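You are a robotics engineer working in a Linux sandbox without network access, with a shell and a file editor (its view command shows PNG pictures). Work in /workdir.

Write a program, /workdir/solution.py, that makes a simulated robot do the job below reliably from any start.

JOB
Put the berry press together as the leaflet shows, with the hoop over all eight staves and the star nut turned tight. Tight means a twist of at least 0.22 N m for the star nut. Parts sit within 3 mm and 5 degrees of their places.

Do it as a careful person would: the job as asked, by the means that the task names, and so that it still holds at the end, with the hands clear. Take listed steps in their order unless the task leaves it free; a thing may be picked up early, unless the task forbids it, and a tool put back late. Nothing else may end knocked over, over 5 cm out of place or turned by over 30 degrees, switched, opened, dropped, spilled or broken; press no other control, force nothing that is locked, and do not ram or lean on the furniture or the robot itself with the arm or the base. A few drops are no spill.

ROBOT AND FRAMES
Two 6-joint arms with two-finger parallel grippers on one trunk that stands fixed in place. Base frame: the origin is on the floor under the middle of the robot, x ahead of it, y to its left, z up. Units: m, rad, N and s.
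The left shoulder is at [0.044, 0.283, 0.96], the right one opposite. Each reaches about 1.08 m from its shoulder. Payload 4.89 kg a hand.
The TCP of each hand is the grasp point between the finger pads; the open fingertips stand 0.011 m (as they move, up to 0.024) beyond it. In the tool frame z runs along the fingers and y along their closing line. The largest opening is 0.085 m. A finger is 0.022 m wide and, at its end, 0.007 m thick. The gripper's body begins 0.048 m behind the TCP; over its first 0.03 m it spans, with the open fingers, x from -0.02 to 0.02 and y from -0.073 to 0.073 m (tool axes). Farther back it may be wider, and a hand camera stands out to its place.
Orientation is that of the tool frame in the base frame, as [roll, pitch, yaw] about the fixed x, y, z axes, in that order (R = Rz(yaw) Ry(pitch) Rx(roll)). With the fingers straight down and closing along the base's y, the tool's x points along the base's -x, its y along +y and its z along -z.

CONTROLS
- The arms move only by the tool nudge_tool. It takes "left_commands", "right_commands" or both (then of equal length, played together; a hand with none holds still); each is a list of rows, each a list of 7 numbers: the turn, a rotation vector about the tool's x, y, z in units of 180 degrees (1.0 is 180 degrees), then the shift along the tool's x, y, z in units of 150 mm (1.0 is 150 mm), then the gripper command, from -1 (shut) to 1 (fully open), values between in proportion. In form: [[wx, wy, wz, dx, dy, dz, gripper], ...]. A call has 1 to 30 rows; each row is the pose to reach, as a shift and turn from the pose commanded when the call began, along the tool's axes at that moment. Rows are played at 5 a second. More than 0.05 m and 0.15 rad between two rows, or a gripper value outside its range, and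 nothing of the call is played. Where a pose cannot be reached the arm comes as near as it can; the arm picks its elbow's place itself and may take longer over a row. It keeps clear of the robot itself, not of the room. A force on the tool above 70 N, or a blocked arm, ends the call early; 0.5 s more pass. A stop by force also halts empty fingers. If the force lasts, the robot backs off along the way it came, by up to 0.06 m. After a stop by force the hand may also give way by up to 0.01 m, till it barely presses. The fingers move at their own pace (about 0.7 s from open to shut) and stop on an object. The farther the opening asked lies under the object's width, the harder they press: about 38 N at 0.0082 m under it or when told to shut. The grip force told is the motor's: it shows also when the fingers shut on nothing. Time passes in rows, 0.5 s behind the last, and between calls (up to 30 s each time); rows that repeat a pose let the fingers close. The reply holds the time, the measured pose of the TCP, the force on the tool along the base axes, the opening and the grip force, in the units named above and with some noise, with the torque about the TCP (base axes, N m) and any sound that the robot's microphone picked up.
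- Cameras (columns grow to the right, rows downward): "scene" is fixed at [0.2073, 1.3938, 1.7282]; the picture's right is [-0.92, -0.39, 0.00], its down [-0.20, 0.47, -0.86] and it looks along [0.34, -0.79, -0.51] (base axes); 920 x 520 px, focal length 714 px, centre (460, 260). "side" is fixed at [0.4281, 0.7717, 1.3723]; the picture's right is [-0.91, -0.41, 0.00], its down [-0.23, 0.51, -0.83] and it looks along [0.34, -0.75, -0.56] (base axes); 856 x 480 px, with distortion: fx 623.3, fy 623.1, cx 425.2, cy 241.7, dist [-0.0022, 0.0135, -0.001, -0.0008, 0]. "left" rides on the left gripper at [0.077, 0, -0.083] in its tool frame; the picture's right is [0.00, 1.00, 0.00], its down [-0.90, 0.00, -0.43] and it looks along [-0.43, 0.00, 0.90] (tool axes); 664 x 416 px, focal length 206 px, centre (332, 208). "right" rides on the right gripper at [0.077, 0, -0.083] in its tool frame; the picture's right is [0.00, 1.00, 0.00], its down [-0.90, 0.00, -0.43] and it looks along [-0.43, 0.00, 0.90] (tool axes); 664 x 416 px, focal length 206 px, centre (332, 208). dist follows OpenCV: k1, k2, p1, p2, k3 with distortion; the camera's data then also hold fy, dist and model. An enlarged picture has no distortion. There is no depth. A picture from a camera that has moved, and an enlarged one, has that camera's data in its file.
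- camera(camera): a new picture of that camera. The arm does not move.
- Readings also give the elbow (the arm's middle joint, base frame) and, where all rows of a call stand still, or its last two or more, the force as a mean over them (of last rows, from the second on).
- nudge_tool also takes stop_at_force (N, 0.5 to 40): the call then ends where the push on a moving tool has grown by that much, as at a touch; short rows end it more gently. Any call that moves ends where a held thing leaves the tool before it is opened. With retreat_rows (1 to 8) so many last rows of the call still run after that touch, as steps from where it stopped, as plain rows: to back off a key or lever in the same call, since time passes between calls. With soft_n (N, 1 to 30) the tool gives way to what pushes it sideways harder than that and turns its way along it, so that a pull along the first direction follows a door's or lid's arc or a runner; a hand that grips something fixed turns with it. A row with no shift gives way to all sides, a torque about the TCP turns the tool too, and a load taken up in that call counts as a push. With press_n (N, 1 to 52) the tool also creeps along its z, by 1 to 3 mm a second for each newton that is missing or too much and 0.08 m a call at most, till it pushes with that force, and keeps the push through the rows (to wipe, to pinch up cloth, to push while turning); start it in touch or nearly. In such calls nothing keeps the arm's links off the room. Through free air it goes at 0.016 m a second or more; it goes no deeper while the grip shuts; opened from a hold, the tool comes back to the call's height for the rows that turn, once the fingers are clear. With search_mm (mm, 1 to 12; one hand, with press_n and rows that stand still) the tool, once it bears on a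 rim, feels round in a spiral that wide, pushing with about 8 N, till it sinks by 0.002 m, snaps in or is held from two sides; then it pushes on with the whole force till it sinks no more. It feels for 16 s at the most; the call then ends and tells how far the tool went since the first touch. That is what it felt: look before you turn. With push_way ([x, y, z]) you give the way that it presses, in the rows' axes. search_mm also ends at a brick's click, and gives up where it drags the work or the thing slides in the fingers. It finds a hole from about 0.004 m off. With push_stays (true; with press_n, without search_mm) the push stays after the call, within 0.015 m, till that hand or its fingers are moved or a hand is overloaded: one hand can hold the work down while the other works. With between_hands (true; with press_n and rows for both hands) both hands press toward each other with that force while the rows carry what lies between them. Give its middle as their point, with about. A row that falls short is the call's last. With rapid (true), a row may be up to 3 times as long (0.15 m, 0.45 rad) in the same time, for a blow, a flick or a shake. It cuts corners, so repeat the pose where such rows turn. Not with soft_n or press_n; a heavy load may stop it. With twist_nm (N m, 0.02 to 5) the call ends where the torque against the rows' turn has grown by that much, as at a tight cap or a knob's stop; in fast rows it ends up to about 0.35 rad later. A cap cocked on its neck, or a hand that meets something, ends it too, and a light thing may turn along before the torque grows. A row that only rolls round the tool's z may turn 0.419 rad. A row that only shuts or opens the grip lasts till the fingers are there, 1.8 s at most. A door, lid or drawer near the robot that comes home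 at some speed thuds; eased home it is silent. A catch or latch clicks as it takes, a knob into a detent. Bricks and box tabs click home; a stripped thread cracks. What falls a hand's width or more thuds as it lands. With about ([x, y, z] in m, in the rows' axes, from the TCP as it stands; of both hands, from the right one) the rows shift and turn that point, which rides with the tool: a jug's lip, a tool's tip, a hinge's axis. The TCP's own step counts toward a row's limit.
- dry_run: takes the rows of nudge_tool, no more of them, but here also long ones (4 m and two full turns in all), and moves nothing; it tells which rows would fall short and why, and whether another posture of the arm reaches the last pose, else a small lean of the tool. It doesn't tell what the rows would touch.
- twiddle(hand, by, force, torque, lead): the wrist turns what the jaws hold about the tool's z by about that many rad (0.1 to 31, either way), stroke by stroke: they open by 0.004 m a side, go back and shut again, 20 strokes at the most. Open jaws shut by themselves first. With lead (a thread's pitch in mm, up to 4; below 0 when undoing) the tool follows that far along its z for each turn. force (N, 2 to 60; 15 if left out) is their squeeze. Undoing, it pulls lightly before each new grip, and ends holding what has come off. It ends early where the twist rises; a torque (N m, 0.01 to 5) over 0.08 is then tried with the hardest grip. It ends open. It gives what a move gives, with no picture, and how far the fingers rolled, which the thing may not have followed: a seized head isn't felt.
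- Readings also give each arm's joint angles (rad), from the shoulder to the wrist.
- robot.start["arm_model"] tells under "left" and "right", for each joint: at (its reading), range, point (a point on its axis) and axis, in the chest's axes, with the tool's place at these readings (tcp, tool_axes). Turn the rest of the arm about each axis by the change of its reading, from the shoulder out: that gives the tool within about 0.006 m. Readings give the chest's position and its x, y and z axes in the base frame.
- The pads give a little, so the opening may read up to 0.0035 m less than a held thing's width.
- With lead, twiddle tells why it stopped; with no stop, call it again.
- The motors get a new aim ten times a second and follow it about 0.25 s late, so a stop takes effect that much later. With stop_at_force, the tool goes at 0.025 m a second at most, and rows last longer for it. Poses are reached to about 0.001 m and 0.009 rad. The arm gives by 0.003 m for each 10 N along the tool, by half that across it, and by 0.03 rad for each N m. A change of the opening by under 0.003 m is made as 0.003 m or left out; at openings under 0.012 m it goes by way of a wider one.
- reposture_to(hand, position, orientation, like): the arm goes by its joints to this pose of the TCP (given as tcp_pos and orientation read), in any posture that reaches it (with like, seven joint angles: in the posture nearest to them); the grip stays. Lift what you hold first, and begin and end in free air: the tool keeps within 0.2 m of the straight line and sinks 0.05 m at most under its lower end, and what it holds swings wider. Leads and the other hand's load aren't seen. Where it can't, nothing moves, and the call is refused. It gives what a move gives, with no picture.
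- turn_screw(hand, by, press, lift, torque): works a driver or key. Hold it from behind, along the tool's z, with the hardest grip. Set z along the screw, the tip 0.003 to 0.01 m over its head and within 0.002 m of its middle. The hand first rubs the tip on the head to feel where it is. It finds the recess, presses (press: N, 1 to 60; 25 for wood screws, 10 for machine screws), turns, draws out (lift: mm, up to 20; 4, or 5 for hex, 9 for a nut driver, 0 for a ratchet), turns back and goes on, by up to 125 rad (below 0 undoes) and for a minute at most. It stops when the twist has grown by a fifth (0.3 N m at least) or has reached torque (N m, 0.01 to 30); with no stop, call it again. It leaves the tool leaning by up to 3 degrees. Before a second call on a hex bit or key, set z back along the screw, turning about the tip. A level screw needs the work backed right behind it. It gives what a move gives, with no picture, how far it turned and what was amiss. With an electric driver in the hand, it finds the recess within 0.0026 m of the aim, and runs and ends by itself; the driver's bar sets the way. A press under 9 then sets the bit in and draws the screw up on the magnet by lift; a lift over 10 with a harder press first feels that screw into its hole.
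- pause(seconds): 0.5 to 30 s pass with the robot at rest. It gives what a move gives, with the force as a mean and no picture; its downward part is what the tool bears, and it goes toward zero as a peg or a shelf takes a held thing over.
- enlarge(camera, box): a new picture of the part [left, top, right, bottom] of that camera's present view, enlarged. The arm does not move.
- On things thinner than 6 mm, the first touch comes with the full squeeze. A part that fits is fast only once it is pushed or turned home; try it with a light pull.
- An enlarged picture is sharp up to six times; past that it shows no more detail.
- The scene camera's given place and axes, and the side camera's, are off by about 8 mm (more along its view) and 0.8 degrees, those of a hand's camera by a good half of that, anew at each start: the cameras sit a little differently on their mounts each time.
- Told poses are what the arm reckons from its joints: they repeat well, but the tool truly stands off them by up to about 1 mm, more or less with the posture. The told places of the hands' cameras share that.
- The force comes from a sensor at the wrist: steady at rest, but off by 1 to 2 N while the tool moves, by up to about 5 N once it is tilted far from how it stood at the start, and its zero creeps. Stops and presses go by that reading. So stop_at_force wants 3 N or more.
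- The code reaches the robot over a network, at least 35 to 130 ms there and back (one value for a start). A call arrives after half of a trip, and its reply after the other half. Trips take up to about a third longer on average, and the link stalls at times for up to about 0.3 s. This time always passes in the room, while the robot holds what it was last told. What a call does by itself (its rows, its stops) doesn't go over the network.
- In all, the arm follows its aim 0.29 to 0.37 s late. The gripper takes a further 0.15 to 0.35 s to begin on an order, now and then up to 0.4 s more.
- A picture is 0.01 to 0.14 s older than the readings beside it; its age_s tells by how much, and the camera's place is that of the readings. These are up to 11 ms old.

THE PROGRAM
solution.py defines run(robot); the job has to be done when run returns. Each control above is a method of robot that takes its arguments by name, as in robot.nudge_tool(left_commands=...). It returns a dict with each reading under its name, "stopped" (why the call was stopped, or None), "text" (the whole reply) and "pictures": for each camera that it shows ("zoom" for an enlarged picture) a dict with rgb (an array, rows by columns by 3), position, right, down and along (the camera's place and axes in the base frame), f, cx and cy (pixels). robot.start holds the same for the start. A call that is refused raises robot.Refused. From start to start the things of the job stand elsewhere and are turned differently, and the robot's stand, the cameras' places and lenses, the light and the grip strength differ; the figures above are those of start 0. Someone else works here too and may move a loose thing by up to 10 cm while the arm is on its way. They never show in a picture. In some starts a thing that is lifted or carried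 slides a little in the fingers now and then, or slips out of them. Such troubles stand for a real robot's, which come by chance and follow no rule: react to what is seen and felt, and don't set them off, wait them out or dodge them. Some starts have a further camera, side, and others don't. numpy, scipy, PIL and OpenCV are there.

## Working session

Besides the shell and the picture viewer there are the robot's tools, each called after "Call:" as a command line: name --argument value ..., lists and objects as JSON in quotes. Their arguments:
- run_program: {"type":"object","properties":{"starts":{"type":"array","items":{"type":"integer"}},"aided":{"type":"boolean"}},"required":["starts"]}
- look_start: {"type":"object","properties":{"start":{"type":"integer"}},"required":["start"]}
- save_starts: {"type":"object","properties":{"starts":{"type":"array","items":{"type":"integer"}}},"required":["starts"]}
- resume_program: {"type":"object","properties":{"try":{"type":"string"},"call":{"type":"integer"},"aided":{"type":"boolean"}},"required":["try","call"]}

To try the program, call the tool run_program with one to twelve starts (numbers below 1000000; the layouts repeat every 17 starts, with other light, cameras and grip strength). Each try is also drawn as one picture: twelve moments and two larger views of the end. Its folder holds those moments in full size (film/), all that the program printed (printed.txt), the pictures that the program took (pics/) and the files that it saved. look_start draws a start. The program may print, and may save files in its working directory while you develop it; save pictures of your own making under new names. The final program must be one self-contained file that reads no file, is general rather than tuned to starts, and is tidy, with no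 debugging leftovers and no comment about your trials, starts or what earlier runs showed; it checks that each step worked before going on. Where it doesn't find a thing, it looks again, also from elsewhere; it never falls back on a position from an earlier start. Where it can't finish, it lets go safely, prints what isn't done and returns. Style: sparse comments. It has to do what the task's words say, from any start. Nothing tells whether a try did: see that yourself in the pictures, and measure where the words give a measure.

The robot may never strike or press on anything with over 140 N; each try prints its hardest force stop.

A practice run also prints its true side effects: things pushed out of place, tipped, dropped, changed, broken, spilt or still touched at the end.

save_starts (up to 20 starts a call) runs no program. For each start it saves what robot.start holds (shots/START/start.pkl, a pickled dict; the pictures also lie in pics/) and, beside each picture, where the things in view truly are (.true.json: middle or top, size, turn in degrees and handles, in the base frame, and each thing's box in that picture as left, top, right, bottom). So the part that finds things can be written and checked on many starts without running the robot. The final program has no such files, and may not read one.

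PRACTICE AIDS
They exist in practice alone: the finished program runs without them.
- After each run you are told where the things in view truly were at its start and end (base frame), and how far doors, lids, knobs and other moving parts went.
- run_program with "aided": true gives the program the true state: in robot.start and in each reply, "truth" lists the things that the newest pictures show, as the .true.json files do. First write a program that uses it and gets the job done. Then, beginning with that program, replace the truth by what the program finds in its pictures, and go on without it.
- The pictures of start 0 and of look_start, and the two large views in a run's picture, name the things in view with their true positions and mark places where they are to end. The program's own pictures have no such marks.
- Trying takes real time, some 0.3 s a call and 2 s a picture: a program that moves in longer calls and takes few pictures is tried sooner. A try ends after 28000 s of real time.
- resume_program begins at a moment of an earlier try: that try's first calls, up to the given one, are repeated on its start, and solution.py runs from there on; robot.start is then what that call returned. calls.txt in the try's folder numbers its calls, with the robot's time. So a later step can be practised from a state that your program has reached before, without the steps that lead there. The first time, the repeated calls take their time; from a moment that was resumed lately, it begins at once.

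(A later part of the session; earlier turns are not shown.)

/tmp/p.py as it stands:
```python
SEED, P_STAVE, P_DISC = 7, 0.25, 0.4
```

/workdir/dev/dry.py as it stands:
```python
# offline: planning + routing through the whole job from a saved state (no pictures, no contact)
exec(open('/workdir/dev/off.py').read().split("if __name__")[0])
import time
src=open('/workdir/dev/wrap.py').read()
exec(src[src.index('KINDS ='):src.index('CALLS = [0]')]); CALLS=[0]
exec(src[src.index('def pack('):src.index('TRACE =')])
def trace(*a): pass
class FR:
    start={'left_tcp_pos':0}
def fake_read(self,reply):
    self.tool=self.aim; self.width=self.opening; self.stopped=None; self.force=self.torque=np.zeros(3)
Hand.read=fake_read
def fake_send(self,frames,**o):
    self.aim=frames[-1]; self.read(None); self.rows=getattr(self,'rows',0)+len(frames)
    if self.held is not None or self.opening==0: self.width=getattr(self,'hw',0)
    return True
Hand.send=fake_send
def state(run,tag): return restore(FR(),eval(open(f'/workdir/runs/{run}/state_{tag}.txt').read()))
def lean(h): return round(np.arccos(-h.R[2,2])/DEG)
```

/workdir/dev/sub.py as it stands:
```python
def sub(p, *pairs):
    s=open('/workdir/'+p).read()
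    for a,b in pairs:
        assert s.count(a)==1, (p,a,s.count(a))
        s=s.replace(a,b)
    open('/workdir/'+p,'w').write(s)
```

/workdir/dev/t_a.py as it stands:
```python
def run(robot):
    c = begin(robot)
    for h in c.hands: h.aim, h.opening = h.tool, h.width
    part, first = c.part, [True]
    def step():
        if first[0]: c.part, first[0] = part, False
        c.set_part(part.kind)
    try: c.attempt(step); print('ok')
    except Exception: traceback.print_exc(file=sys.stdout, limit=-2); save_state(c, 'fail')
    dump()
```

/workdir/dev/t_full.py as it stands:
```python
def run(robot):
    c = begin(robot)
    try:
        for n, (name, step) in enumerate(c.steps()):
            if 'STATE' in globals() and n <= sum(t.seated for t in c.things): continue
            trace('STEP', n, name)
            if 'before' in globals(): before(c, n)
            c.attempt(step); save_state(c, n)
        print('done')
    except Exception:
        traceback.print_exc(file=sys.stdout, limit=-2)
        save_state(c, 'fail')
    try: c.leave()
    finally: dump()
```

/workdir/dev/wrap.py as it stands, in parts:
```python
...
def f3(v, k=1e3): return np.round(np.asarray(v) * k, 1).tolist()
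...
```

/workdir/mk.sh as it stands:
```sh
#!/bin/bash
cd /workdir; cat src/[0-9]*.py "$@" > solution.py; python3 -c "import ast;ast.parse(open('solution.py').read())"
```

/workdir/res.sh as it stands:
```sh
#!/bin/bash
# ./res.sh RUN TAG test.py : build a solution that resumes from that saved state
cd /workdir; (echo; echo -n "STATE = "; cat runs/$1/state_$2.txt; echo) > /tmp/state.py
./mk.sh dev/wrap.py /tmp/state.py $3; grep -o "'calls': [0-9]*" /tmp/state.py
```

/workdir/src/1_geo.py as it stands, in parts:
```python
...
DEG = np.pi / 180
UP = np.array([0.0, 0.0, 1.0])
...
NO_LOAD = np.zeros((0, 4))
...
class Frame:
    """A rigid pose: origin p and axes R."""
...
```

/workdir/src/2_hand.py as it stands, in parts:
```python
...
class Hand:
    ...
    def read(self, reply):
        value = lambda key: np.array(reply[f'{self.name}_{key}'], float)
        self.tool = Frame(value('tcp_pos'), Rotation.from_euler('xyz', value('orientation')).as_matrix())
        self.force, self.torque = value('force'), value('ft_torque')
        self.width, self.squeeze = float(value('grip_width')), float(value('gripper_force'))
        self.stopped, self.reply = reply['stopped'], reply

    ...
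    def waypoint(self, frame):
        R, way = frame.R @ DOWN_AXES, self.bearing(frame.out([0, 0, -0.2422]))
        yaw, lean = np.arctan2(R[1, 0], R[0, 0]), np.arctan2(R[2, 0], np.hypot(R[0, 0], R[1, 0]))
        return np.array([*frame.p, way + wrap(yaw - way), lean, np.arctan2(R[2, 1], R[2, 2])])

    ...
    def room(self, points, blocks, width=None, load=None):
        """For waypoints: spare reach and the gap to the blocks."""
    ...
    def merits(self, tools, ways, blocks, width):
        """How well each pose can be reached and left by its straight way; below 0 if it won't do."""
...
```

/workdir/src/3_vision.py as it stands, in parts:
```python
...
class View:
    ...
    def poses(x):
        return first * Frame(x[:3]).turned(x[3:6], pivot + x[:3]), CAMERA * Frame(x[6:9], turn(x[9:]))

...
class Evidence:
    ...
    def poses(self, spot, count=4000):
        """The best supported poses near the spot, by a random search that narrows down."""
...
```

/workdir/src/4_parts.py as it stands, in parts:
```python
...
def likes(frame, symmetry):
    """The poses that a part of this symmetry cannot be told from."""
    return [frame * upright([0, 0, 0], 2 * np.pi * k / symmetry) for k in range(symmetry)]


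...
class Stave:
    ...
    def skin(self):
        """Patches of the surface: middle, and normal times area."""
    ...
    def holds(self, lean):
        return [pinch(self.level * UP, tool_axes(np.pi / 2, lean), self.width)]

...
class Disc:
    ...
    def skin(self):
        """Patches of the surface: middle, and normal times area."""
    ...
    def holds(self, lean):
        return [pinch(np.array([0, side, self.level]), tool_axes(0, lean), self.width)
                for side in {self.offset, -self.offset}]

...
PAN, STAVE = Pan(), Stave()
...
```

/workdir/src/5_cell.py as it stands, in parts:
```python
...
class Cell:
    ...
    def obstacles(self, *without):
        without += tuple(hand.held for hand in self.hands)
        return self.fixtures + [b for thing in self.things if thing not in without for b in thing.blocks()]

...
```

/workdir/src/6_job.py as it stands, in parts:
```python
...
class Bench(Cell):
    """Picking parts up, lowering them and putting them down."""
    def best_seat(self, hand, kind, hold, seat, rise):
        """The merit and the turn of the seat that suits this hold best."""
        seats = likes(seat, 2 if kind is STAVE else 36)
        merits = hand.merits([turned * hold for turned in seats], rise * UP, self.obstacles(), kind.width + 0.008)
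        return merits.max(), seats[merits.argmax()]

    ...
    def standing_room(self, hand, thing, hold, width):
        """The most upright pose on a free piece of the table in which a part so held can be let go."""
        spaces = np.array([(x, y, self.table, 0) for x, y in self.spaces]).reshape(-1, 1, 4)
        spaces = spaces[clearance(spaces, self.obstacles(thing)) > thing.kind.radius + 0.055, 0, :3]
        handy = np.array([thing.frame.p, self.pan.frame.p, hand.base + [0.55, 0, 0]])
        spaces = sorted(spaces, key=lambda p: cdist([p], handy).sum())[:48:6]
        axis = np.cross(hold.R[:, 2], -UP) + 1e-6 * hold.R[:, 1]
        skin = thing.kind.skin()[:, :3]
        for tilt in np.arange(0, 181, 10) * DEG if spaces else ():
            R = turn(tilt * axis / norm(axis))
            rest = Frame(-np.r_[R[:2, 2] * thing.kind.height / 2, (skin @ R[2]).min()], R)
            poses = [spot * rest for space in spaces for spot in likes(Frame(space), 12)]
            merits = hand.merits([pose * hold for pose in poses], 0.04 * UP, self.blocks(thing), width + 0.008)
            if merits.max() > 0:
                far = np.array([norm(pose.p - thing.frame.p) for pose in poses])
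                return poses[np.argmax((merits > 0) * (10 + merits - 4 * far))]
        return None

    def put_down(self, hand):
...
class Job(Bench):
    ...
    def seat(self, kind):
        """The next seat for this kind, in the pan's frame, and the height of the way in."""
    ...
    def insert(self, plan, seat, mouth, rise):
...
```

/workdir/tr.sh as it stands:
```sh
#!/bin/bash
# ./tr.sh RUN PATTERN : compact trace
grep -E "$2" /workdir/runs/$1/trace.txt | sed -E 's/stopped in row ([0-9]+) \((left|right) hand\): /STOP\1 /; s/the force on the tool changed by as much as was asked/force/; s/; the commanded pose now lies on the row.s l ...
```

Call:
run_program --starts '[4,6,7,8,10,12]'

```text
start 4: the program ran to its end; ended at 1022 s after 524 calls; force stops 0; side effects: none; picture: runs/031_start4/film.png
truly, at the start (base frame, m): oak stave middle [0.617, 0.24, 0.79], turned -90.0 degrees; oak stave middle [0.663, 0.24, 0.79], turned -90.0 degrees; oak stave middle [0.709, 0.24, 0.79], turned -90.0 degrees; oak stave middle [0.755, 0.24, 0.79], turned -90.0 degrees; oak stave middle [0.617, 0.17, 0.79], turned -90.0 degrees; oak stave middle [0.663, 0.17, 0.79], turned -90.0 degrees; oak stave middle [0.709, 0.17, 0.79], turned -90.0 degrees; oak stave middle [0.755, 0.17, 0.79], turned -90.0 degrees; drain plate middle [0.601, 0.373, 0.751], turned -44.0 degrees; basket hoop middle [0.774, -0.221, 0.75], turned 99.0 degrees; pressing plate middle [0.79, 0.356, 0.771], turned 86.0 degrees; oak block middle [0.54, -0.04, 0.75], turned 60.0 degrees; oak block middle [0.546, -0.235, 0.75], turned 98.0 degrees; thrust collar middle [0.621, -0.13, 0.748], turned 168.0 degrees; star nut middle [0.639, -0.34, 0.752], turned 143.0 degrees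; press pan middle [0.705, 0.0, 0.839], turned -90.0 degrees
truly, at the end (base frame, m): oak stave middle [0.756, -0.04, 0.825], turned 45.0 degrees; oak stave middle [0.772, 0.0, 0.825], turned -90.0 degrees; oak stave middle [0.716, -0.056, 0.825], turned 0.0 degrees; oak stave middle [0.756, 0.04, 0.825], turned -45.0 degrees; oak stave middle [0.716, 0.056, 0.825], turned 0.0 degrees; oak stave middle [0.677, -0.04, 0.825], turned -45.0 degrees; oak stave middle [0.66, 0.0, 0.825], turned -90.0 degrees; oak stave middle [0.676, 0.039, 0.825], turned 45.0 degrees; drain plate middle [0.716, 0.001, 0.791], turned -82.0 degrees; basket hoop middle [0.716, -0.001, 0.864], turned 114.0 degrees; pressing plate middle [0.716, 0.0, 0.833], turned 48.0 degrees; oak block middle [0.716, 0.0, 0.874], turned 53.0 degrees; oak block middle [0.716, 0.0, 0.894], turned 107.0 degrees; thrust collar middle [0.716, 0.0, 0.912], turned 168.0 degrees; star nut middle [0.716, 0.0, 0.932], turned 148.0 degrees
the drain plate slipped out of the fingers; trying again
the hoop slipped out of the fingers; trying again
the oak block slipped out of the fingers; trying again
done

start 6: the program ran to its end; ended at 1357 s after 670 calls; force stops 0; side effects: none; picture: runs/031_start6/film.png
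truly, at the start (base frame, m): oak stave middle [0.717, 0.34, 0.79], turned -90.0 degrees; oak stave middle [0.763, 0.34, 0.79], turned -90.0 degrees; oak stave middle [0.809, 0.34, 0.79], turned -90.0 degrees; oak stave middle [0.855, 0.34, 0.79], turned -90.0 degrees; oak stave middle [0.717, 0.27, 0.79], turned -90.0 degrees; oak stave middle [0.763, 0.27, 0.79], turned -90.0 degrees; oak stave middle [0.809, 0.27, 0.79], turned -90.0 degrees; oak stave middle [0.855, 0.27, 0.79], turned -90.0 degrees; drain plate middle [0.763, 0.505, 0.751], turned -176.0 degrees; basket hoop middle [0.755, -0.098, 0.75], turned -79.0 degrees; pressing plate middle [0.953, 0.399, 0.771], turned -1.0 degrees; oak block middle [0.647, 0.055, 0.75], turned 145.0 degrees; oak block middle [0.668, -0.303, 0.75], turned -34.0 degrees; thrust collar middle [0.658, -0.227, 0.748], turned -110.0 degrees; star nut middle [0.962, -0.38, 0.752], turned 173.0 degrees; press pan middle [0.805, 0.1, 0.839], turned -90.0 degrees
truly, at the end (base frame, m): oak stave middle [0.856, 0.14, 0.825], turned -45.0 degrees; oak stave middle [0.872, 0.1, 0.825], turned -90.0 degrees; oak stave middle [0.816, 0.044, 0.825], turned 0.0 degrees; oak stave middle [0.856, 0.06, 0.825], turned 45.0 degrees; oak stave middle [0.816, 0.156, 0.825], turned 0.0 degrees; oak stave middle [0.776, 0.06, 0.825], turned -45.0 degrees; oak stave middle [0.76, 0.1, 0.825], turned -90.0 degrees; oak stave middle [0.776, 0.139, 0.825], turned 45.0 degrees; drain plate middle [0.816, 0.099, 0.791], turned 150.0 degrees; basket hoop middle [0.816, 0.1, 0.864], turned -86.0 degrees; pressing plate middle [0.815, 0.1, 0.833], turned -25.0 degrees; oak block middle [0.817, 0.1, 0.894], turned 133.0 degrees; oak block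 middle [0.815, 0.1, 0.874], turned -23.0 degrees; thrust collar middle [0.816, 0.099, 0.912], turned -88.0 degrees; star nut middle [0.816, 0.1, 0.932], turned 157.0 degrees
the oak stave slipped out of the fingers; trying again
the hoop slipped out of the fingers; trying again
the pressing plate slipped out of the fingers; trying again
the oak block slipped out of the fingers; trying again
the oak block slipped out of the fingers; trying again
the thrust collar slipped out of the fingers; trying again
done

start 7: the program ran to its end; ended at 886 s after 474 calls; force stops 0; side effects: none; picture: runs/031_start7/film.png
truly, at the start (base frame, m): oak stave middle [0.667, 0.29, 0.79], turned -90.0 degrees; oak stave middle [0.713, 0.29, 0.79], turned -90.0 degrees; oak stave middle [0.759, 0.29, 0.79], turned -90.0 degrees; oak stave middle [0.805, 0.29, 0.79], turned -90.0 degrees; oak stave middle [0.667, 0.22, 0.79], turned -90.0 degrees; oak stave middle [0.713, 0.22, 0.79], turned -90.0 degrees; oak stave middle [0.759, 0.22, 0.79], turned -90.0 degrees; oak stave middle [0.805, 0.22, 0.79], turned -90.0 degrees; drain plate middle [0.619, 0.403, 0.751], turned -127.0 degrees; basket hoop middle [0.746, -0.222, 0.75], turned -3.0 degrees; pressing plate middle [0.89, 0.45, 0.771], turned -175.0 degrees; oak block middle [0.561, -0.124, 0.75], turned -125.0 degrees; oak block middle [0.677, -0.418, 0.75], turned 124.0 degrees; thrust collar middle [0.578, -0.394, 0.748], turned 171.0 degrees; star nut middle [0.862, -0.343, 0.752], turned 105.0 degrees; press pan middle [0.755, 0.05, 0.839], turned -90.0 degrees
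truly, at the end (base frame, m): oak stave middle [0.806, 0.09, 0.825], turned -45.0 degrees; oak stave middle [0.822, 0.051, 0.825], turned -90.0 degrees; oak stave middle [0.766, -0.006, 0.825], turned 0.0 degrees; oak stave middle [0.805, 0.011, 0.825], turned 45.0 degrees; oak stave middle [0.766, 0.106, 0.825], turned 0.0 degrees; oak stave middle [0.726, 0.011, 0.825], turned -45.0 degrees; oak stave middle [0.726, 0.09, 0.825], turned 45.0 degrees; oak stave middle [0.71, 0.051, 0.825], turned -90.0 degrees; drain plate middle [0.766, 0.051, 0.791], turned -153.0 degrees; basket hoop middle [0.767, 0.05, 0.864], turned 18.0 degrees; pressing plate middle [0.766, 0.051, 0.833], turned 155.0 degrees; oak block middle [0.766, 0.051, 0.874], turned -125.0 degrees; oak block middle [0.766, 0.051, 0.894], turned 154.0 degrees; thrust collar middle [0.767, 0.051, 0.912], turned -159.0 degrees; star nut middle [0.766, 0.05, 0.932], turned 96.0 degrees
the drain plate slipped out of the fingers; trying again
done

start 8: the program ran to its end; ended at 1364 s after 662 calls; force stops 0; side effects: none; picture: runs/031_start8/film.png
truly, at the start (base frame, m): oak stave middle [0.667, 0.24, 0.79], turned -90.0 degrees; oak stave middle [0.713, 0.24, 0.79], turned -90.0 degrees; oak stave middle [0.759, 0.24, 0.79], turned -90.0 degrees; oak stave middle [0.805, 0.24, 0.79], turned -90.0 degrees; oak stave middle [0.667, 0.17, 0.79], turned -90.0 degrees; oak stave middle [0.713, 0.17, 0.79], turned -90.0 degrees; oak stave middle [0.759, 0.17, 0.79], turned -90.0 degrees; oak stave middle [0.805, 0.17, 0.79], turned -90.0 degrees; drain plate middle [0.671, 0.452, 0.751], turned -89.0 degrees; basket hoop middle [0.84, -0.21, 0.75], turned 1.0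 degrees; pressing plate middle [0.857, 0.49, 0.771], turned -152.0 degrees; oak block middle [0.705, -0.366, 0.75], turned 83.0 degrees; oak block middle [0.631, -0.237, 0.75], turned 79.0 degrees; thrust collar middle [0.719, -0.257, 0.748], turned -114.0 degrees; star nut middle [0.745, -0.483, 0.752], turned 148.0 degrees; press pan middle [0.755, 0.0, 0.839], turned -90.0 degrees
truly, at the end (base frame, m): oak stave middle [0.822, 0.0, 0.825], turned -90.0 degrees; oak stave middle [0.805, -0.039, 0.825], turned 45.0 degrees; oak stave middle [0.766, -0.055, 0.825], turned 0.0 degrees; oak stave middle [0.805, 0.039, 0.825], turned -45.0 degrees; oak stave middle [0.727, -0.039, 0.825], turned -45.0 degrees; oak stave middle [0.766, 0.056, 0.825], turned 0.0 degrees; oak stave middle [0.727, 0.039, 0.825], turned 45.0 degrees; oak stave middle [0.71, 0.0, 0.825], turned -90.0 degrees; drain plate middle [0.766, 0.0, 0.791], turned -131.0 degrees; basket hoop middle [0.766, 0.002, 0.864], turned 19.0 degrees; pressing plate middle [0.766, 0.001, 0.833], turned 91.0 degrees; oak block middle [0.766, 0.0, 0.894], turned 113.0 degrees; oak block middle [0.766, 0.0, 0.874], turned 85.0 degrees; thrust collar middle [0.766, 0.0, 0.912], turned -94.0 degrees; star nut middle [0.766, 0.0, 0.932], turned 154.0 degrees
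the left arm stopped on its way; trying again
the oak stave slipped out of the fingers; trying again
the pressing plate slipped out of the fingers; trying again
the oak block slipped out of the fingers; trying again
the star nut slipped out of the fingers; trying again
done

start 10: the program ran to its end; ended at 1026 s after 463 calls; force stops 0; side effects: none; picture: runs/031_start10/film.png
truly, at the start (base frame, m): oak stave middle [0.767, 0.29, 0.79], turned -90.0 degrees; oak stave middle [0.813, 0.29, 0.79], turned -90.0 degrees; oak stave middle [0.859, 0.29, 0.79], turned -90.0 degrees; oak stave middle [0.905, 0.29, 0.79], turned -90.0 degrees; oak stave middle [0.767, 0.22, 0.79], turned -90.0 degrees; oak stave middle [0.813, 0.22, 0.79], turned -90.0 degrees; oak stave middle [0.859, 0.22, 0.79], turned -90.0 degrees; oak stave middle [0.905, 0.22, 0.79], turned -90.0 degrees; drain plate middle [0.81, 0.42, 0.751], turned -99.0 degrees; basket hoop middle [0.907, -0.185, 0.75], turned -99.0 degrees; pressing plate middle [0.976, 0.456, 0.771], turned -65.0 degrees; oak block middle [0.7, 0.082, 0.75], turned 0.0 degrees; oak block middle [0.681, -0.177, 0.75], turned 108.0 degrees; thrust collar middle [0.773, -0.101, 0.748], turned 102.0 degrees; star nut middle [0.77, -0.266, 0.752], turned 22.0 degrees
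truly, at the end (base frame, m): oak stave middle [0.922, 0.05, 0.825], turned -90.0 degrees; oak stave middle [0.905, 0.01, 0.825], turned 45.0 degrees; oak stave middle [0.866, -0.006, 0.825], turned 0.0 degrees; oak stave middle [0.905, 0.09, 0.825], turned -45.0 degrees; oak stave middle [0.866, 0.106, 0.825], turned 0.0 degrees; oak stave middle [0.826, 0.089, 0.825], turned -135.0 degrees; oak stave middle [0.826, 0.01, 0.825], turned -45.0 degrees; oak stave middle [1.015, -0.079, 0.785], turned 91.0 degrees; drain plate middle [0.865, 0.05, 0.791], turned -131.0 degrees; basket hoop middle [0.907, -0.185, 0.75], turned -99.0 degrees; pressing plate middle [0.976, 0.456, 0.771], turned -65.0 degrees; oak block middle [0.698, 0.08, 0.75], turned 1.0 degrees; oak block middle [0.681, -0.177, 0.75], turned 108.0 degrees; thrust collar middle [0.773, -0.101, 0.748], turned 102.0 degrees; star nut middle [0.77, -0.266, 0.752], turned 22.0 degrees
the oak stave slipped out of the fingers; trying again
the oak stave slipped out of the fingers; trying again
the oak stave slipped out of the fingers; trying again
Traceback (most recent call last):
  File "solution.py", line 1684, in attempt
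    return step()
  File "solution.py", line 1550, in set_part
    raise Trouble(f'no hand can bring the {kind.name} to its place')
<run_path>.Trouble: no hand can bring the oak stave to its place

start 12: the program ran to its end; ended at 1359 s after 681 calls; force stops 0; side effects: none; picture: runs/031_start12/film.png
truly, at the start (base frame, m): oak stave middle [0.717, 0.29, 0.79], turned -90.0 degrees; oak stave middle [0.763, 0.29, 0.79], turned -90.0 degrees; oak stave middle [0.809, 0.29, 0.79], turned -90.0 degrees; oak stave middle [0.855, 0.29, 0.79], turned -90.0 degrees; oak stave middle [0.717, 0.22, 0.79], turned -90.0 degrees; oak stave middle [0.763, 0.22, 0.79], turned -90.0 degrees; oak stave middle [0.809, 0.22, 0.79], turned -90.0 degrees; oak stave middle [0.855, 0.22, 0.79], turned -90.0 degrees; drain plate middle [0.682, 0.512, 0.751], turned -118.0 degrees; basket hoop middle [0.927, -0.145, 0.75], turned -11.0 degrees; pressing plate middle [0.821, 0.425, 0.771], turned 84.0 degrees; oak block middle [0.688, -0.164, 0.75], turned 88.0 degrees; oak block middle [0.645, -0.397, 0.75], turned -135.0 degrees; thrust collar middle [0.624, 0.013, 0.748], turned -19.0 degrees; star nut middle [0.854, -0.35, 0.752], turned 83.0 degrees; press pan middle [0.805, 0.05, 0.839], turned -90.0 degrees
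truly, at the end (base frame, m): oak stave middle [0.856, 0.09, 0.825], turned -45.0 degrees; oak stave middle [0.816, -0.006, 0.825], turned 0.0 degrees; oak stave middle [0.855, 0.011, 0.825], turned 45.0 degrees; oak stave middle [0.872, 0.051, 0.825], turned -90.0 degrees; oak stave middle [0.816, 0.107, 0.825], turned 0.0 degrees; oak stave middle [0.776, 0.011, 0.825], turned -45.0 degrees; oak stave middle [0.776, 0.09, 0.825], turned 45.0 degrees; oak stave middle [0.76, 0.051, 0.825], turned -90.0 degrees; drain plate middle [0.815, 0.05, 0.791], turned -158.0 degrees; basket hoop middle [0.816, 0.05, 0.864], turned -3.0 degrees; pressing plate middle [0.816, 0.05, 0.833], turned 47.0 degrees; oak block middle [0.816, 0.05, 0.874], turned 77.0 degrees; oak block middle [0.816, 0.05, 0.894], turned -105.0 degrees; thrust collar middle [0.815, 0.05, 0.912], turned -14.0 degrees; star nut middle [0.816, 0.05, 0.932], turned 93.0 degrees
the oak stave slipped out of the fingers; trying again
the oak stave slipped out of the fingers; trying again
the oak stave slipped out of the fingers; trying again
the hoop slipped out of the fingers; trying again
the pressing plate slipped out of the fingers; trying again
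the oak block slipped out of the fingers; trying again
the star nut was no longer where it had been seen; trying again
done
```

```bash
cd /workdir; ./tr.sh 031_start10 "STEP 9|DROP|FOUND|RESCUE|MISHAP" 150 | tail -14; grep -B1 "NOT OK" runs/031_start8/trace.txt | grep -v "insert/lower\|put_down\|fit\|^--" | cut -c1-330 | head; ls runs/031_start10 | grep -E "stand|push|fail" | tr '\n' ' '; cat > /tmp/a.py <<'E'
exec(open('/workdir/dev/dry.py').read())
c=state('031_start10','fail'); t=c.part; print(f3(t.frame.p),t.frame.yaw/DEG,t.frame.tilt/DEG,[f3(b[:3]) for b in c.fixtures[:1]],c.fixtures[0].yaw/DEG)
for h in c.hands:
  for lean in (30,40,20,10):
    hold=STAVE.holds(lean*DEG)[0]; fs=likes(t.frame,2)
    pts=np.array([h.waypoint(f*hold) for f in fs]); s,g=h.room(pts,c.obstacles(t),0.022,NO_LOAD); 
    print(h.name,lean,h.merits([f*hold for f in fs],0.06*UP,c.obstacles(t),0.022).round(1),f3(s),f3(g),round(c.best_seat(h,STAVE,hold,c.pan.frame*c.seat(STAVE)[0],0.031)[0],1))
E
python3 /tmp/a.py
```

```text
DROP oak stave from [780.2,81.5,908.3] width 19.7
309 l MISHAP the oak stave slipped out of the fingers at [781.0,73.9,982.3] None
 FOUND oak stave [726.5,115.1,743.3] tilt 90 pic 102
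 RESCUE stand_up 4 True 0.012
 FOUND oak stave [1015.5,-79.7,783.9] tilt 0 pic 109
 RESCUE stand_up 5 True 0.012
 FOUND oak stave [1015.8,-78.2,783.9] tilt 3 pic 116
 RESCUE stand_up 6 True 0.012
 FOUND oak stave [1014.7,-79.6,783.9] tilt 0 pic 123
 RESCUE stand_up 7 True 0.012
 FOUND oak stave [1015.8,-79.5,783.9] tilt 0 pic 130
 RESCUE stand_up 8 True 0.012
 FOUND oak stave [1014.6,-79.6,784.1] tilt 0 pic 137
 RESCUE stand_up 9 True 0.012
87 l lower/_dropping_send t 164.1 n 2 at [821.8, 6.3, 876.7] err [0.2, -0.2, 0.4] [0.07, -0.07, 0.16] F [-0.6, -0.1, 0.7] T [0.1, -0.08, 0.06] w 8.0 {'stop_at_force': 7.0}   
88 l lower/_dropping_send t 166.7 n 9 at [821.9, 6.2, 872.7] err [0.3, -0.3, 3.9] [0.07, -0.07, 0.16] F [-0.6, -0.1, 2.0] T [0.1, -0.11, 0.08] w 8.0 {'stop_at_force': 7.0} stopped in row 9 (left hand): the force on the tool changed by as much as was asked; the commanded pose now lies on the row's line, as far along as the tool g
135 l lower/_dropping_send t 245.2 n 2 at [759.3, 55.3, 876.7] err [0.1, 0.2, 0.5] [-0.11, -0.2, -0.07] F [0.9, 2.4, 0.4] T [-0.3, 0.18, -0.18] w 8.0 {'stop_at_force': 7.0}   
136 l lower/_dropping_send t 247.6 n 9 at [759.1, 55.2, 873.2] err [-0.1, 0.1, 4.4] [-0.11, -0.2, -0.07] F [1.3, 2.6, 1.1] T [-0.34, 0.18, -0.22] w 8.0 {'stop_at_force': 7.0} stopped in row 9 (left hand): the force on the tool changed by as much as was asked; the commanded pose now lies on the row's line, as far along as the too
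state_fail.txt state_stand_up1.txt state_stand_up2.txt state_stand_up3.txt state_stand_up4.txt state_stand_up5.txt state_stand_up6.txt state_stand_up7.txt state_stand_up8.txt state_stand_up9.txt [1016.1, -79.1, 739.2] 0.05836837322537504 0.12224127510879387 [[1205.3, 126.1, 789.9]] 12.499999999999998
left 30 [-1. -1.] [-227.5, -103.2] [61.4, 44.2] 3.2
left 40 [-1. -1.] [-250.6, -89.2] [63.9, 33.1] 2.9
left 20 [-1. -1.] [-204.7, -120.2] [64.2, 63.6] 2.8
left 10 [-1. -1.] [-182.2, -139.4] [69.8, 78.5] -1.0
right 30 [-1. -1.] [-56.6, -145.7] [82.5, 54.7] 3.2
right 40 [-1. -1.] [-47.4, -163.3] [82.8, 42.5] 2.9
right 20 [-1. -1.] [-68.0, -128.6] [82.2, 66.9] 2.8
right 10 [-1. -1.] [-81.3, -112.0] [82.2, 78.5] -1.0
```

```bash
cd /workdir; python3 - <<'E'
import sys; sys.path.insert(0,'dev')
from sub import sub
sub('src/6_job.py',("""        skin = thing.kind.skin()[:, :3]
        for tilt in np.arange(0, 181, 10) * DEG if spaces else ():
""","""        skin, spots = thing.kind.skin()[:, :3], [spot for space in spaces for spot in likes(Frame(space), 12)]
        for tilt in np.arange(0, 181, 10) * DEG if spots else ():
"""),
("""            poses = [spot * rest for space in spaces for spot in likes(Frame(space), 12)]
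""","""            poses = [spot * rest for spot in spots]
"""),
("""                return poses[np.argmax((merits > 0) * (10 + merits - 4 * far))]
        return None
""","""                return poses[np.argmax((merits > 0) * (10 + merits + self.ease(thing, spots) - 4 * far))]
        return None

    def ease(self, thing, spots):
        \"\"\"How well the hands could pick the part up from each spot; the spots come in rounds of 12 headings.\"\"\"
        kind = thing.kind
        tools = [spot * kind.holds(kind.lean)[0] for spot in spots]
        merits = np.reshape([hand.merits(tools, 0.06 * UP, self.obstacles(thing), kind.width + kind.play)
                             for hand in self.hands], (2, -1, 12))
        alike = [np.roll(merits, k, 2) for k in range(12) if k * kind.symmetry % 12 == 0]
        return np.max(alike, 0).sum(0).ravel()
"""))
E
grep -n "NOT OK" runs/031_start8/trace.txt | grep -v "lower\|put_down" | cut -c1-330 | head -3; ./res.sh 031_start10 stand_up4 dev/t_a.py
```

```text
'calls': 329
```

Call:
resume_program --try "031_start10" --call 329

```text
start 10: the program ran to its end; ended at 861 s after 76 calls; force stops 0; side effects: none; picture: runs/032_start10/film.png
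truly, at the start (base frame, m): oak stave middle [0.767, 0.29, 0.79], turned -90.0 degrees; oak stave middle [0.813, 0.29, 0.79], turned -90.0 degrees; oak stave middle [0.859, 0.29, 0.79], turned -90.0 degrees; oak stave middle [0.905, 0.29, 0.79], turned -90.0 degrees; oak stave middle [0.767, 0.22, 0.79], turned -90.0 degrees; oak stave middle [0.813, 0.22, 0.79], turned -90.0 degrees; oak stave middle [0.859, 0.22, 0.79], turned -90.0 degrees; oak stave middle [0.905, 0.22, 0.79], turned -90.0 degrees; drain plate middle [0.81, 0.42, 0.751], turned -99.0 degrees; basket hoop middle [0.907, -0.185, 0.75], turned -99.0 degrees; pressing plate middle [0.976, 0.456, 0.771], turned -65.0 degrees; oak block middle [0.7, 0.082, 0.75], turned 0.0 degrees; oak block middle [0.681, -0.177, 0.75], turned 108.0 degrees; thrust collar middle [0.773, -0.101, 0.748], turned 102.0 degrees; star nut middle [0.77, -0.266, 0.752], turned 22.0 degrees
truly, at the end (base frame, m): oak stave middle [0.922, 0.05, 0.825], turned -90.0 degrees; oak stave middle [0.905, 0.01, 0.825], turned 45.0 degrees; oak stave middle [0.866, -0.006, 0.825], turned 0.0 degrees; oak stave middle [0.905, 0.09, 0.825], turned -45.0 degrees; oak stave middle [0.866, 0.106, 0.825], turned 0.0 degrees; oak stave middle [0.826, 0.089, 0.825], turned -135.0 degrees; oak stave middle [0.826, 0.01, 0.825], turned -45.0 degrees; oak stave middle [0.81, 0.05, 0.825], turned -90.0 degrees; drain plate middle [0.865, 0.05, 0.791], turned -131.0 degrees; basket hoop middle [0.907, -0.185, 0.75], turned -99.0 degrees; pressing plate middle [0.976, 0.456, 0.771], turned -65.0 degrees; oak block middle [0.699, 0.08, 0.75], turned 2.0 degrees; oak block middle [0.681, -0.177, 0.75], turned 108.0 degrees; thrust collar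 middle [0.773, -0.101, 0.748], turned 102.0 degrees; star nut middle [0.77, -0.266, 0.752], turned 22.0 degrees; press pan middle [0.855, 0.05, 0.839], turned -90.0 degrees
ok
```

```bash
cd /workdir; grep -n "NOT OK" runs/031_start8/trace.txt | awk '{print $1,$2,$3,$5}' | tr '\n' ';' | cut -c1-900; echo; grep -n "stopped in" runs/031_start8/trace.txt | grep -v "the force on the tool changed" | cut -c1-420 | head -3
```

```text
90:88 l lower/_dropping_send 166.7;144:136 l lower/_dropping_send 247.6;161:152 l put_down/_dropping_send 275.3;188:185 l put_down/_dropping_send 366.4;358:369 l put_down/_dropping_send 779.2;
```

```bash
cd /workdir; awk '/^STEP 6/,/^STEP 7/' runs/031_start8/trace.txt | sed -E 's/stopped in row ([0-9]+) \((left|right) hand\): /STOP\1 /; s/err .* F \[/F [/; s/ T \[[^]]*\]//; s/, /,/g' | cut -c1-170 | head -14; grep -n "^STEP\|DROP\|MISHAP" runs/031_start8/trace.txt | sed -n 6,14p | cut -c1-150;  sed -n '150,161p' runs/031_start8/trace.txt | sed -E 's/stopped in row ([0-9]+) \((left|right) hand\): /STOP\1 /; s/err .* F \[/F [/; s/ T \[[^]]*\]//; s/, /,/g' | cut -c1-170
```

```text
STEP 6 fitting the oak stave
124 l pick/_dropping_send t 227.7 n 16 at [712.2,175.9,884.3] F [-0.9,-0.5,1.1] w 21.6    
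   fit pick [40] q 0.97 at [712.8,169.3,744.5] moved [0.3,0.1,0.3] [0.0,0.0,-0.14]
126 l take/_dropping_send t 229.1 n 3 at [713.3,176.0,862.8] F [-1.1,-0.5,1.2] w 21.6    
127 l take/_dropping_send t 231.2 n 7 at [713.8,176.1,838.6] F [-1.0,-0.3,1.2] w 21.6 {'stop_at_force': 8}   
128 l jaws/_dropping_send t 233.4 n 5 at [713.9,176.2,838.6] F [-1.0,-0.2,1.2] w 8.0    
129 l lift/_dropping_send t 235.1 n 5 at [713.4,176.1,868.5] F [-0.9,-0.6,0.6] w 8.0    
130 l insert/_dropping_send t 239.6 n 18 at [759.3,64.3,904.6] F [1.3,3.1,0.3] w 8.0    
   fit measure_held [41] q 0.95 at [766.1,63.9,811.9] moved [0.3,-0.1,1.5] [0.12,0.07,0.0]
   fit measure_pan [42] q 0.97 at [765.6,-1.1,739.6] moved [0.1,0.1,-0.3] [0.0,0.0,0.0]
   fit measure_pan [42] q 0.89 at [765.6,-1.2,739.6] moved [0.0,-0.0,0.0] [0.0,0.0,-0.03]
133 l insert/_dropping_send t 241.4 n 4 at [759.9,55.5,892.8] F [1.3,2.6,0.0] w 8.0    
134 l lower/_dropping_send t 244.1 n 10 at [759.3,55.6,880.8] F [1.4,2.5,0.0] w 8.0 {'stop_at_force': 7.0}   
135 l lower/_dropping_send t 245.2 n 2 at [759.3,55.3,876.7] F [0.9,2.4,0.4] w 8.0 {'stop_at_force': 7.0}   
112:STEP 5 fitting the oak stave
130:STEP 6 fitting the oak stave
148:STEP 7 fitting the oak stave
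155:DROP oak stave from [714.7, -37.2, 812.4] width 19.5
241:STEP 8 fitting the oak stave
248:DROP oak stave from [759.0, 168.7, 774.7] width 19.5
249:252 l MISHAP the oak stave slipped out of the fingers at [758.8, 176.4, 868.7] None
282:STEP 9 fitting the oak stave
300:STEP 10 fitting the hoop
   fit pick [44] q 1.00 at [666.7,169.2,744.2] moved [0.3,0.0,0.1] [0.0,0.0,-0.09]
142 l take/_dropping_send t 256.6 n 2 at [666.9,176.4,862.6] F [-1.6,0.0,1.1] w 21.6    
143 l take/_dropping_send t 258.7 n 7 at [666.8,176.3,837.7] F [-1.5,-0.4,1.4] w 21.6 {'stop_at_force': 8}   
144 l jaws/_dropping_send t 261.2 n 5 at [666.7,176.3,837.7] F [-1.5,-0.4,1.2] w 8.0    
145 l lift/_dropping_send t 262.9 n 5 at [666.7,176.1,867.5] F [-0.7,-0.3,0.7] w 8.0    
DROP oak stave from [714.7,-37.2,812.4] width 19.5
147 l jaws/_dropping_send t 269.2 n 5 at [713.3,-42.8,904.0] F [0.7,1.8,1.1] w 8.0    
148 l lift/_dropping_send t 270.9 n 5 at [713.3,-42.7,933.9] F [0.6,1.4,0.5] w 8.0    
149 l put_down/_dropping_send t 272.5 n 4 at [639.3,-95.4,863.7] F [0.9,2.1,0.7] w 8.0    
   fit measure_held [45] q 0.44 at [646.3,-98.9,759.4] moved [-0.9,-0.3,-10.8] [-0.12,0.33,0.0]
151 l put_down/_dropping_send t 273.9 n 3 at [639.0,-96.2,848.0] F [0.7,1.8,0.4] w 8.0    
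152 l put_down/_dropping_send t 275.3 n 11 at [639.4,-96.1,846.1] F [1.2,1.7,1.3] w 8.0 {'stop_at_force': 4} STOP4 the force on the tool changed by as much as was asked; 
```

```bash
cd /workdir
echo "SEED, P_STAVE, P_DISC = 11, 0.3, 0.5" > /tmp/p.py; ./mk.sh dev/wrap.py /tmp/p.py dev/dropper.py dev/t_full.py
```

```text
(no output)
```

Call:
run_program --starts '[2,9,11,14,15,16]'

```text
start 2: the program ran to its end; ended at 1442 s after 731 calls; force stops 0; side effects: none; picture: runs/033_start2/film.png
truly, at the start (base frame, m): oak stave middle [0.767, 0.24, 0.79], turned -90.0 degrees; oak stave middle [0.813, 0.24, 0.79], turned -90.0 degrees; oak stave middle [0.859, 0.24, 0.79], turned -90.0 degrees; oak stave middle [0.905, 0.24, 0.79], turned -90.0 degrees; oak stave middle [0.767, 0.17, 0.79], turned -90.0 degrees; oak stave middle [0.813, 0.17, 0.79], turned -90.0 degrees; oak stave middle [0.859, 0.17, 0.79], turned -90.0 degrees; oak stave middle [0.905, 0.17, 0.79], turned -90.0 degrees; drain plate middle [0.762, 0.36, 0.751], turned -178.0 degrees; basket hoop middle [0.918, -0.192, 0.75], turned -108.0 degrees; pressing plate middle [1.027, 0.342, 0.771], turned -79.0 degrees; oak block middle [0.749, -0.371, 0.75], turned 75.0 degrees; oak block middle [0.709, -0.248, 0.75], turned 42.0 degrees; thrust collar middle [0.992, -0.328, 0.748], turned 134.0 degrees; star nut middle [0.719, -0.15, 0.752], turned 132.0 degrees
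truly, at the end (base frame, m): oak stave middle [0.906, 0.04, 0.825], turned -45.0 degrees; oak stave middle [0.866, -0.056, 0.825], turned 0.0 degrees; oak stave middle [0.866, 0.056, 0.825], turned 0.0 degrees; oak stave middle [0.826, -0.039, 0.825], turned -45.0 degrees; oak stave middle [0.905, -0.039, 0.825], turned -135.0 degrees; oak stave middle [0.922, 0.0, 0.825], turned -90.0 degrees; oak stave middle [0.827, 0.04, 0.825], turned 45.0 degrees; oak stave middle [0.81, 0.0, 0.825], turned -90.0 degrees; drain plate middle [0.866, 0.001, 0.791], turned 148.0 degrees; basket hoop middle [0.865, 0.001, 0.864], turned -81.0 degrees; pressing plate middle [0.866, 0.0, 0.833], turned -89.0 degrees; oak block middle [0.866, 0.0, 0.894], turned 100.0 degrees; oak block middle [0.866, 0.0, 0.874], turned -14.0 degrees; thrust collar middle [0.865, 0.0, 0.912], turned 154.0 degrees; star nut middle [0.866, 0.0, 0.932], turned 89.0 degrees
the drain plate slipped out of the fingers; trying again
the oak stave would not go down to its seat; trying again
the left arm stopped on its way; trying again
the hoop slipped out of the fingers; trying again
the pressing plate slipped out of the fingers; trying again
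the oak block slipped out of the fingers; trying again
the oak block slipped out of the fingers; trying again
done

start 9: the program ran to its end; ended at 1676 s after 841 calls; force stops 0; side effects: none; picture: runs/033_start9/film.png
truly, at the start (base frame, m): oak stave middle [0.467, 0.19, 0.79], turned -90.0 degrees; oak stave middle [0.513, 0.19, 0.79], turned -90.0 degrees; oak stave middle [0.559, 0.19, 0.79], turned -90.0 degrees; oak stave middle [0.605, 0.19, 0.79], turned -90.0 degrees; oak stave middle [0.467, 0.12, 0.79], turned -90.0 degrees; oak stave middle [0.513, 0.12, 0.79], turned -90.0 degrees; oak stave middle [0.559, 0.12, 0.79], turned -90.0 degrees; oak stave middle [0.605, 0.12, 0.79], turned -90.0 degrees; drain plate middle [0.468, 0.389, 0.751], turned -51.0 degrees; basket hoop middle [0.51, -0.251, 0.75], turned -107.0 degrees; pressing plate middle [0.681, 0.277, 0.771], turned -96.0 degrees; oak block middle [0.376, -0.417, 0.75], turned 34.0 degrees; oak block middle [0.372, -0.243, 0.75], turned -34.0 degrees; thrust collar middle [0.458, -0.417, 0.748], turned -73.0 degrees; star nut middle [0.641, -0.388, 0.752], turned 90.0 degrees; press pan middle [0.555, -0.05, 0.839], turned -90.0 degrees
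truly, at the end (base frame, m): oak stave middle [0.622, -0.05, 0.825], turned -90.0 degrees; oak stave middle [0.606, -0.09, 0.825], turned 45.0 degrees; oak stave middle [0.566, -0.106, 0.825], turned 0.0 degrees; oak stave middle [0.605, -0.01, 0.825], turned -45.0 degrees; oak stave middle [0.566, 0.006, 0.825], turned 0.0 degrees; oak stave middle [0.526, -0.09, 0.825], turned -45.0 degrees; oak stave middle [0.527, -0.011, 0.825], turned 45.0 degrees; oak stave middle [0.51, -0.05, 0.825], turned -90.0 degrees; drain plate middle [0.567, -0.05, 0.791], turned -142.0 degrees; basket hoop middle [0.567, -0.05, 0.864], turned -82.0 degrees; pressing plate middle [0.565, -0.05, 0.833], turned 82.0 degrees; oak block middle [0.566, -0.05, 0.894], turned -176.0 degrees; oak block middle [0.566, -0.05, 0.874], turned 60.0 degrees; thrust collar middle [0.566, -0.051, 0.912], turned 22.0 degrees; star nut middle [0.566, -0.05, 0.932], turned -84.0 degrees
the drain plate slipped out of the fingers; trying again
the oak stave would not go down to its seat; trying again
the hoop slipped out of the fingers; trying again
the hoop slipped out of the fingers; trying again
the press pan was not found; trying again
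the pressing plate slipped out of the fingers; trying again
the oak block slipped out of the fingers; trying again
the oak block slipped out of the fingers; trying again
the oak block slipped out of the fingers; trying again
the thrust collar slipped out of the fingers; trying again
the star nut slipped out of the fingers; trying again
the star nut slipped out of the fingers; trying again
done

start 11: the program ran to its end; ended at 1850 s after 864 calls; force stops 0; side effects: none; picture: runs/033_start11/film.png
truly, at the start (base frame, m): oak stave middle [0.667, 0.19, 0.79], turned -90.0 degrees; oak stave middle [0.713, 0.19, 0.79], turned -90.0 degrees; oak stave middle [0.759, 0.19, 0.79], turned -90.0 degrees; oak stave middle [0.805, 0.19, 0.79], turned -90.0 degrees; oak stave middle [0.667, 0.12, 0.79], turned -90.0 degrees; oak stave middle [0.713, 0.12, 0.79], turned -90.0 degrees; oak stave middle [0.759, 0.12, 0.79], turned -90.0 degrees; oak stave middle [0.805, 0.12, 0.79], turned -90.0 degrees; drain plate middle [0.681, 0.302, 0.751], turned -84.0 degrees; basket hoop middle [0.759, -0.25, 0.75], turned 99.0 degrees; pressing plate middle [0.96, 0.217, 0.771], turned 173.0 degrees; oak block middle [0.809, -0.418, 0.75], turned 2.0 degrees; oak block middle [0.618, -0.237, 0.75], turned 24.0 degrees; thrust collar middle [0.628, -0.499, 0.748], turned 131.0 degrees; star nut middle [0.613, -0.421, 0.752], turned 80.0 degrees; press pan middle [0.755, -0.05, 0.839], turned -90.0 degrees
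truly, at the end (base frame, m): oak stave middle [0.822, -0.05, 0.825], turned 90.0 degrees; oak stave middle [0.806, -0.09, 0.825], turned 45.0 degrees; oak stave middle [0.806, -0.01, 0.825], turned -45.0 degrees; oak stave middle [0.766, -0.106, 0.825], turned 0.0 degrees; oak stave middle [0.766, 0.006, 0.825], turned 0.0 degrees; oak stave middle [0.726, -0.09, 0.825], turned -45.0 degrees; oak stave middle [0.727, -0.01, 0.825], turned 45.0 degrees; oak stave middle [0.71, -0.05, 0.825], turned -90.0 degrees; drain plate middle [0.767, -0.05, 0.791], turned -103.0 degrees; basket hoop middle [0.766, -0.05, 0.864], turned 31.0 degrees; pressing plate middle [0.765, -0.05, 0.833], turned 157.0 degrees; oak block middle [0.766, -0.05, 0.894], turned 48.0 degrees; oak block middle [0.766, -0.05, 0.874], turned 34.0 degrees; thrust collar middle [0.765, -0.05, 0.912], turned 12.0 degrees; star nut middle [0.766, -0.05, 0.932], turned -16.0 degrees
the left arm stopped on its way; trying again
the oak stave slipped out of the fingers; trying again
the oak stave slipped out of the fingers; trying again
the oak stave slipped out of the fingers; trying again
the hoop slipped out of the fingers; trying again
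the pressing plate slipped out of the fingers; trying again
the oak block slipped out of the fingers; trying again
the thrust collar slipped out of the fingers; trying again
the star nut slipped out of the fingers; trying again
done

start 14: the program ran to its end; ended at 1683 s after 805 calls; force stops 0; side effects: none; picture: runs/033_start14/film.png
truly, at the start (base frame, m): oak stave middle [0.717, 0.29, 0.79], turned -90.0 degrees; oak stave middle [0.763, 0.29, 0.79], turned -90.0 degrees; oak stave middle [0.809, 0.29, 0.79], turned -90.0 degrees; oak stave middle [0.855, 0.29, 0.79], turned -90.0 degrees; oak stave middle [0.717, 0.22, 0.79], turned -90.0 degrees; oak stave middle [0.763, 0.22, 0.79], turned -90.0 degrees; oak stave middle [0.809, 0.22, 0.79], turned -90.0 degrees; oak stave middle [0.855, 0.22, 0.79], turned -90.0 degrees; drain plate middle [0.646, 0.209, 0.751], turned 94.0 degrees; basket hoop middle [0.862, -0.143, 0.75], turned -101.0 degrees; pressing plate middle [0.752, 0.422, 0.771], turned -153.0 degrees; oak block middle [0.654, -0.158, 0.75], turned 129.0 degrees; oak block middle [0.664, -0.294, 0.75], turned -25.0 degrees; thrust collar middle [0.73, -0.171, 0.748], turned -97.0 degrees; star nut middle [0.79, -0.284, 0.752], turned 169.0 degrees; press pan middle [0.805, 0.05, 0.839], turned -90.0 degrees
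truly, at the end (base frame, m): oak stave middle [0.872, 0.05, 0.825], turned -90.0 degrees; oak stave middle [0.855, 0.01, 0.825], turned -135.0 degrees; oak stave middle [0.815, -0.006, 0.825], turned 180.0 degrees; oak stave middle [0.855, 0.089, 0.825], turned -45.0 degrees; oak stave middle [0.776, 0.011, 0.825], turned -45.0 degrees; oak stave middle [0.816, 0.106, 0.825], turned 0.0 degrees; oak stave middle [0.776, 0.09, 0.825], turned 45.0 degrees; oak stave middle [0.76, 0.05, 0.825], turned -90.0 degrees; drain plate middle [0.815, 0.05, 0.791], turned 89.0 degrees; basket hoop middle [0.815, 0.049, 0.864], turned -92.0 degrees; pressing plate middle [0.816, 0.049, 0.833], turned -179.0 degrees; oak block middle [0.816, 0.05, 0.874], turned 139.0 degrees; oak block middle [0.815, 0.049, 0.894], turned -2.0 degrees; thrust collar middle [0.815, 0.049, 0.912], turned -87.0 degrees; star nut middle [0.816, 0.05, 0.932], turned 159.0 degrees
the drain plate slipped out of the fingers; trying again
the oak stave slipped out of the fingers; trying again
the oak stave was no longer where it had been seen; trying again
the oak stave would not go down to its seat; trying again
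the oak stave slipped out of the fingers; trying again
the oak stave slipped out of the fingers; trying again
done

start 15: the program ran to its end; ended at 1219 s after 606 calls; force stops 0; side effects: none; picture: runs/033_start15/film.png
truly, at the start (base frame, m): oak stave middle [0.717, 0.34, 0.79], turned -90.0 degrees; oak stave middle [0.763, 0.34, 0.79], turned -90.0 degrees; oak stave middle [0.809, 0.34, 0.79], turned -90.0 degrees; oak stave middle [0.855, 0.34, 0.79], turned -90.0 degrees; oak stave middle [0.717, 0.27, 0.79], turned -90.0 degrees; oak stave middle [0.763, 0.27, 0.79], turned -90.0 degrees; oak stave middle [0.809, 0.27, 0.79], turned -90.0 degrees; oak stave middle [0.855, 0.27, 0.79], turned -90.0 degrees; drain plate middle [0.692, 0.494, 0.751], turned 92.0 degrees; basket hoop middle [0.782, -0.109, 0.75], turned -136.0 degrees; pressing plate middle [0.949, 0.424, 0.771], turned -13.0 degrees; oak block middle [0.639, -0.334, 0.75], turned 55.0 degrees; oak block middle [0.628, -0.212, 0.75], turned -77.0 degrees; thrust collar middle [0.633, -0.065, 0.748], turned -37.0 degrees; star nut middle [0.751, -0.309, 0.752], turned -50.0 degrees
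truly, at the end (base frame, m): oak stave middle [0.816, 0.044, 0.825], turned 180.0 degrees; oak stave middle [0.872, 0.1, 0.825], turned -90.0 degrees; oak stave middle [0.855, 0.14, 0.825], turned -45.0 degrees; oak stave middle [0.855, 0.06, 0.825], turned 45.0 degrees; oak stave middle [0.816, 0.156, 0.825], turned 0.0 degrees; oak stave middle [0.776, 0.061, 0.825], turned -45.0 degrees; oak stave middle [0.776, 0.139, 0.825], turned 45.0 degrees; oak stave middle [0.76, 0.1, 0.825], turned -90.0 degrees; drain plate middle [0.816, 0.099, 0.791], turned 119.0 degrees; basket hoop middle [0.815, 0.1, 0.864], turned -125.0 degrees; pressing plate middle [0.816, 0.1, 0.833], turned -33.0 degrees; oak block middle [0.816, 0.1, 0.894], turned 85.0 degrees; oak block middle [0.816, 0.1, 0.874], turned -57.0 degrees; thrust collar middle [0.815, 0.1, 0.912], turned -27.0 degrees; star nut middle [0.816, 0.1, 0.932], turned -20.0 degrees
the drain plate slipped out of the fingers; trying again
the left arm stopped on its way; trying again
the oak stave slipped out of the fingers; trying again
the oak stave slipped out of the fingers; trying again
done

start 16: the program ran to its end; ended at 1639 s after 774 calls; force stops 0; side effects: none; picture: runs/033_start16/film.png
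truly, at the start (base frame, m): oak stave middle [0.667, 0.24, 0.79], turned -90.0 degrees; oak stave middle [0.713, 0.24, 0.79], turned -90.0 degrees; oak stave middle [0.759, 0.24, 0.79], turned -90.0 degrees; oak stave middle [0.805, 0.24, 0.79], turned -90.0 degrees; oak stave middle [0.667, 0.17, 0.79], turned -90.0 degrees; oak stave middle [0.713, 0.17, 0.79], turned -90.0 degrees; oak stave middle [0.759, 0.17, 0.79], turned -90.0 degrees; oak stave middle [0.805, 0.17, 0.79], turned -90.0 degrees; drain plate middle [0.591, 0.249, 0.751], turned 8.0 degrees; basket hoop middle [0.827, -0.188, 0.75], turned -167.0 degrees; pressing plate middle [0.877, 0.479, 0.771], turned 75.0 degrees; oak block middle [0.674, -0.25, 0.75], turned 125.0 degrees; oak block middle [0.651, -0.165, 0.75], turned 152.0 degrees; thrust collar middle [0.641, -0.379, 0.748], turned -152.0 degrees; star nut middle [0.971, -0.316, 0.752], turned 23.0 degrees; press pan middle [0.755, 0.0, 0.839], turned -90.0 degrees
truly, at the end (base frame, m): oak stave middle [0.822, 0.0, 0.825], turned -90.0 degrees; oak stave middle [0.805, -0.04, 0.825], turned 45.0 degrees; oak stave middle [0.806, 0.04, 0.825], turned 135.0 degrees; oak stave middle [0.766, -0.056, 0.825], turned 0.0 degrees; oak stave middle [0.766, 0.056, 0.825], turned 0.0 degrees; oak stave middle [0.726, -0.039, 0.825], turned -45.0 degrees; oak stave middle [0.727, 0.04, 0.825], turned 45.0 degrees; oak stave middle [0.71, 0.0, 0.825], turned -90.0 degrees; drain plate middle [0.766, 0.0, 0.791], turned -12.0 degrees; basket hoop middle [0.765, 0.0, 0.864], turned 102.0 degrees; pressing plate middle [0.766, 0.0, 0.833], turned 50.0 degrees; oak block middle [0.766, 0.0, 0.894], turned 144.0 degrees; oak block middle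 [0.766, 0.0, 0.874], turned -168.0 degrees; thrust collar middle [0.766, 0.0, 0.912], turned -122.0 degrees; star nut middle [0.766, 0.0, 0.932], turned -22.0 degrees
the oak stave slipped out of the fingers; trying again
the oak stave slipped out of the fingers; trying again
the oak stave slipped out of the fingers; trying again
the oak stave would not go down to its seat; trying again
the hoop slipped out of the fingers; trying again
the pressing plate was no longer where it had been seen; trying again
the pressing plate slipped out of the fingers; trying again
done
```

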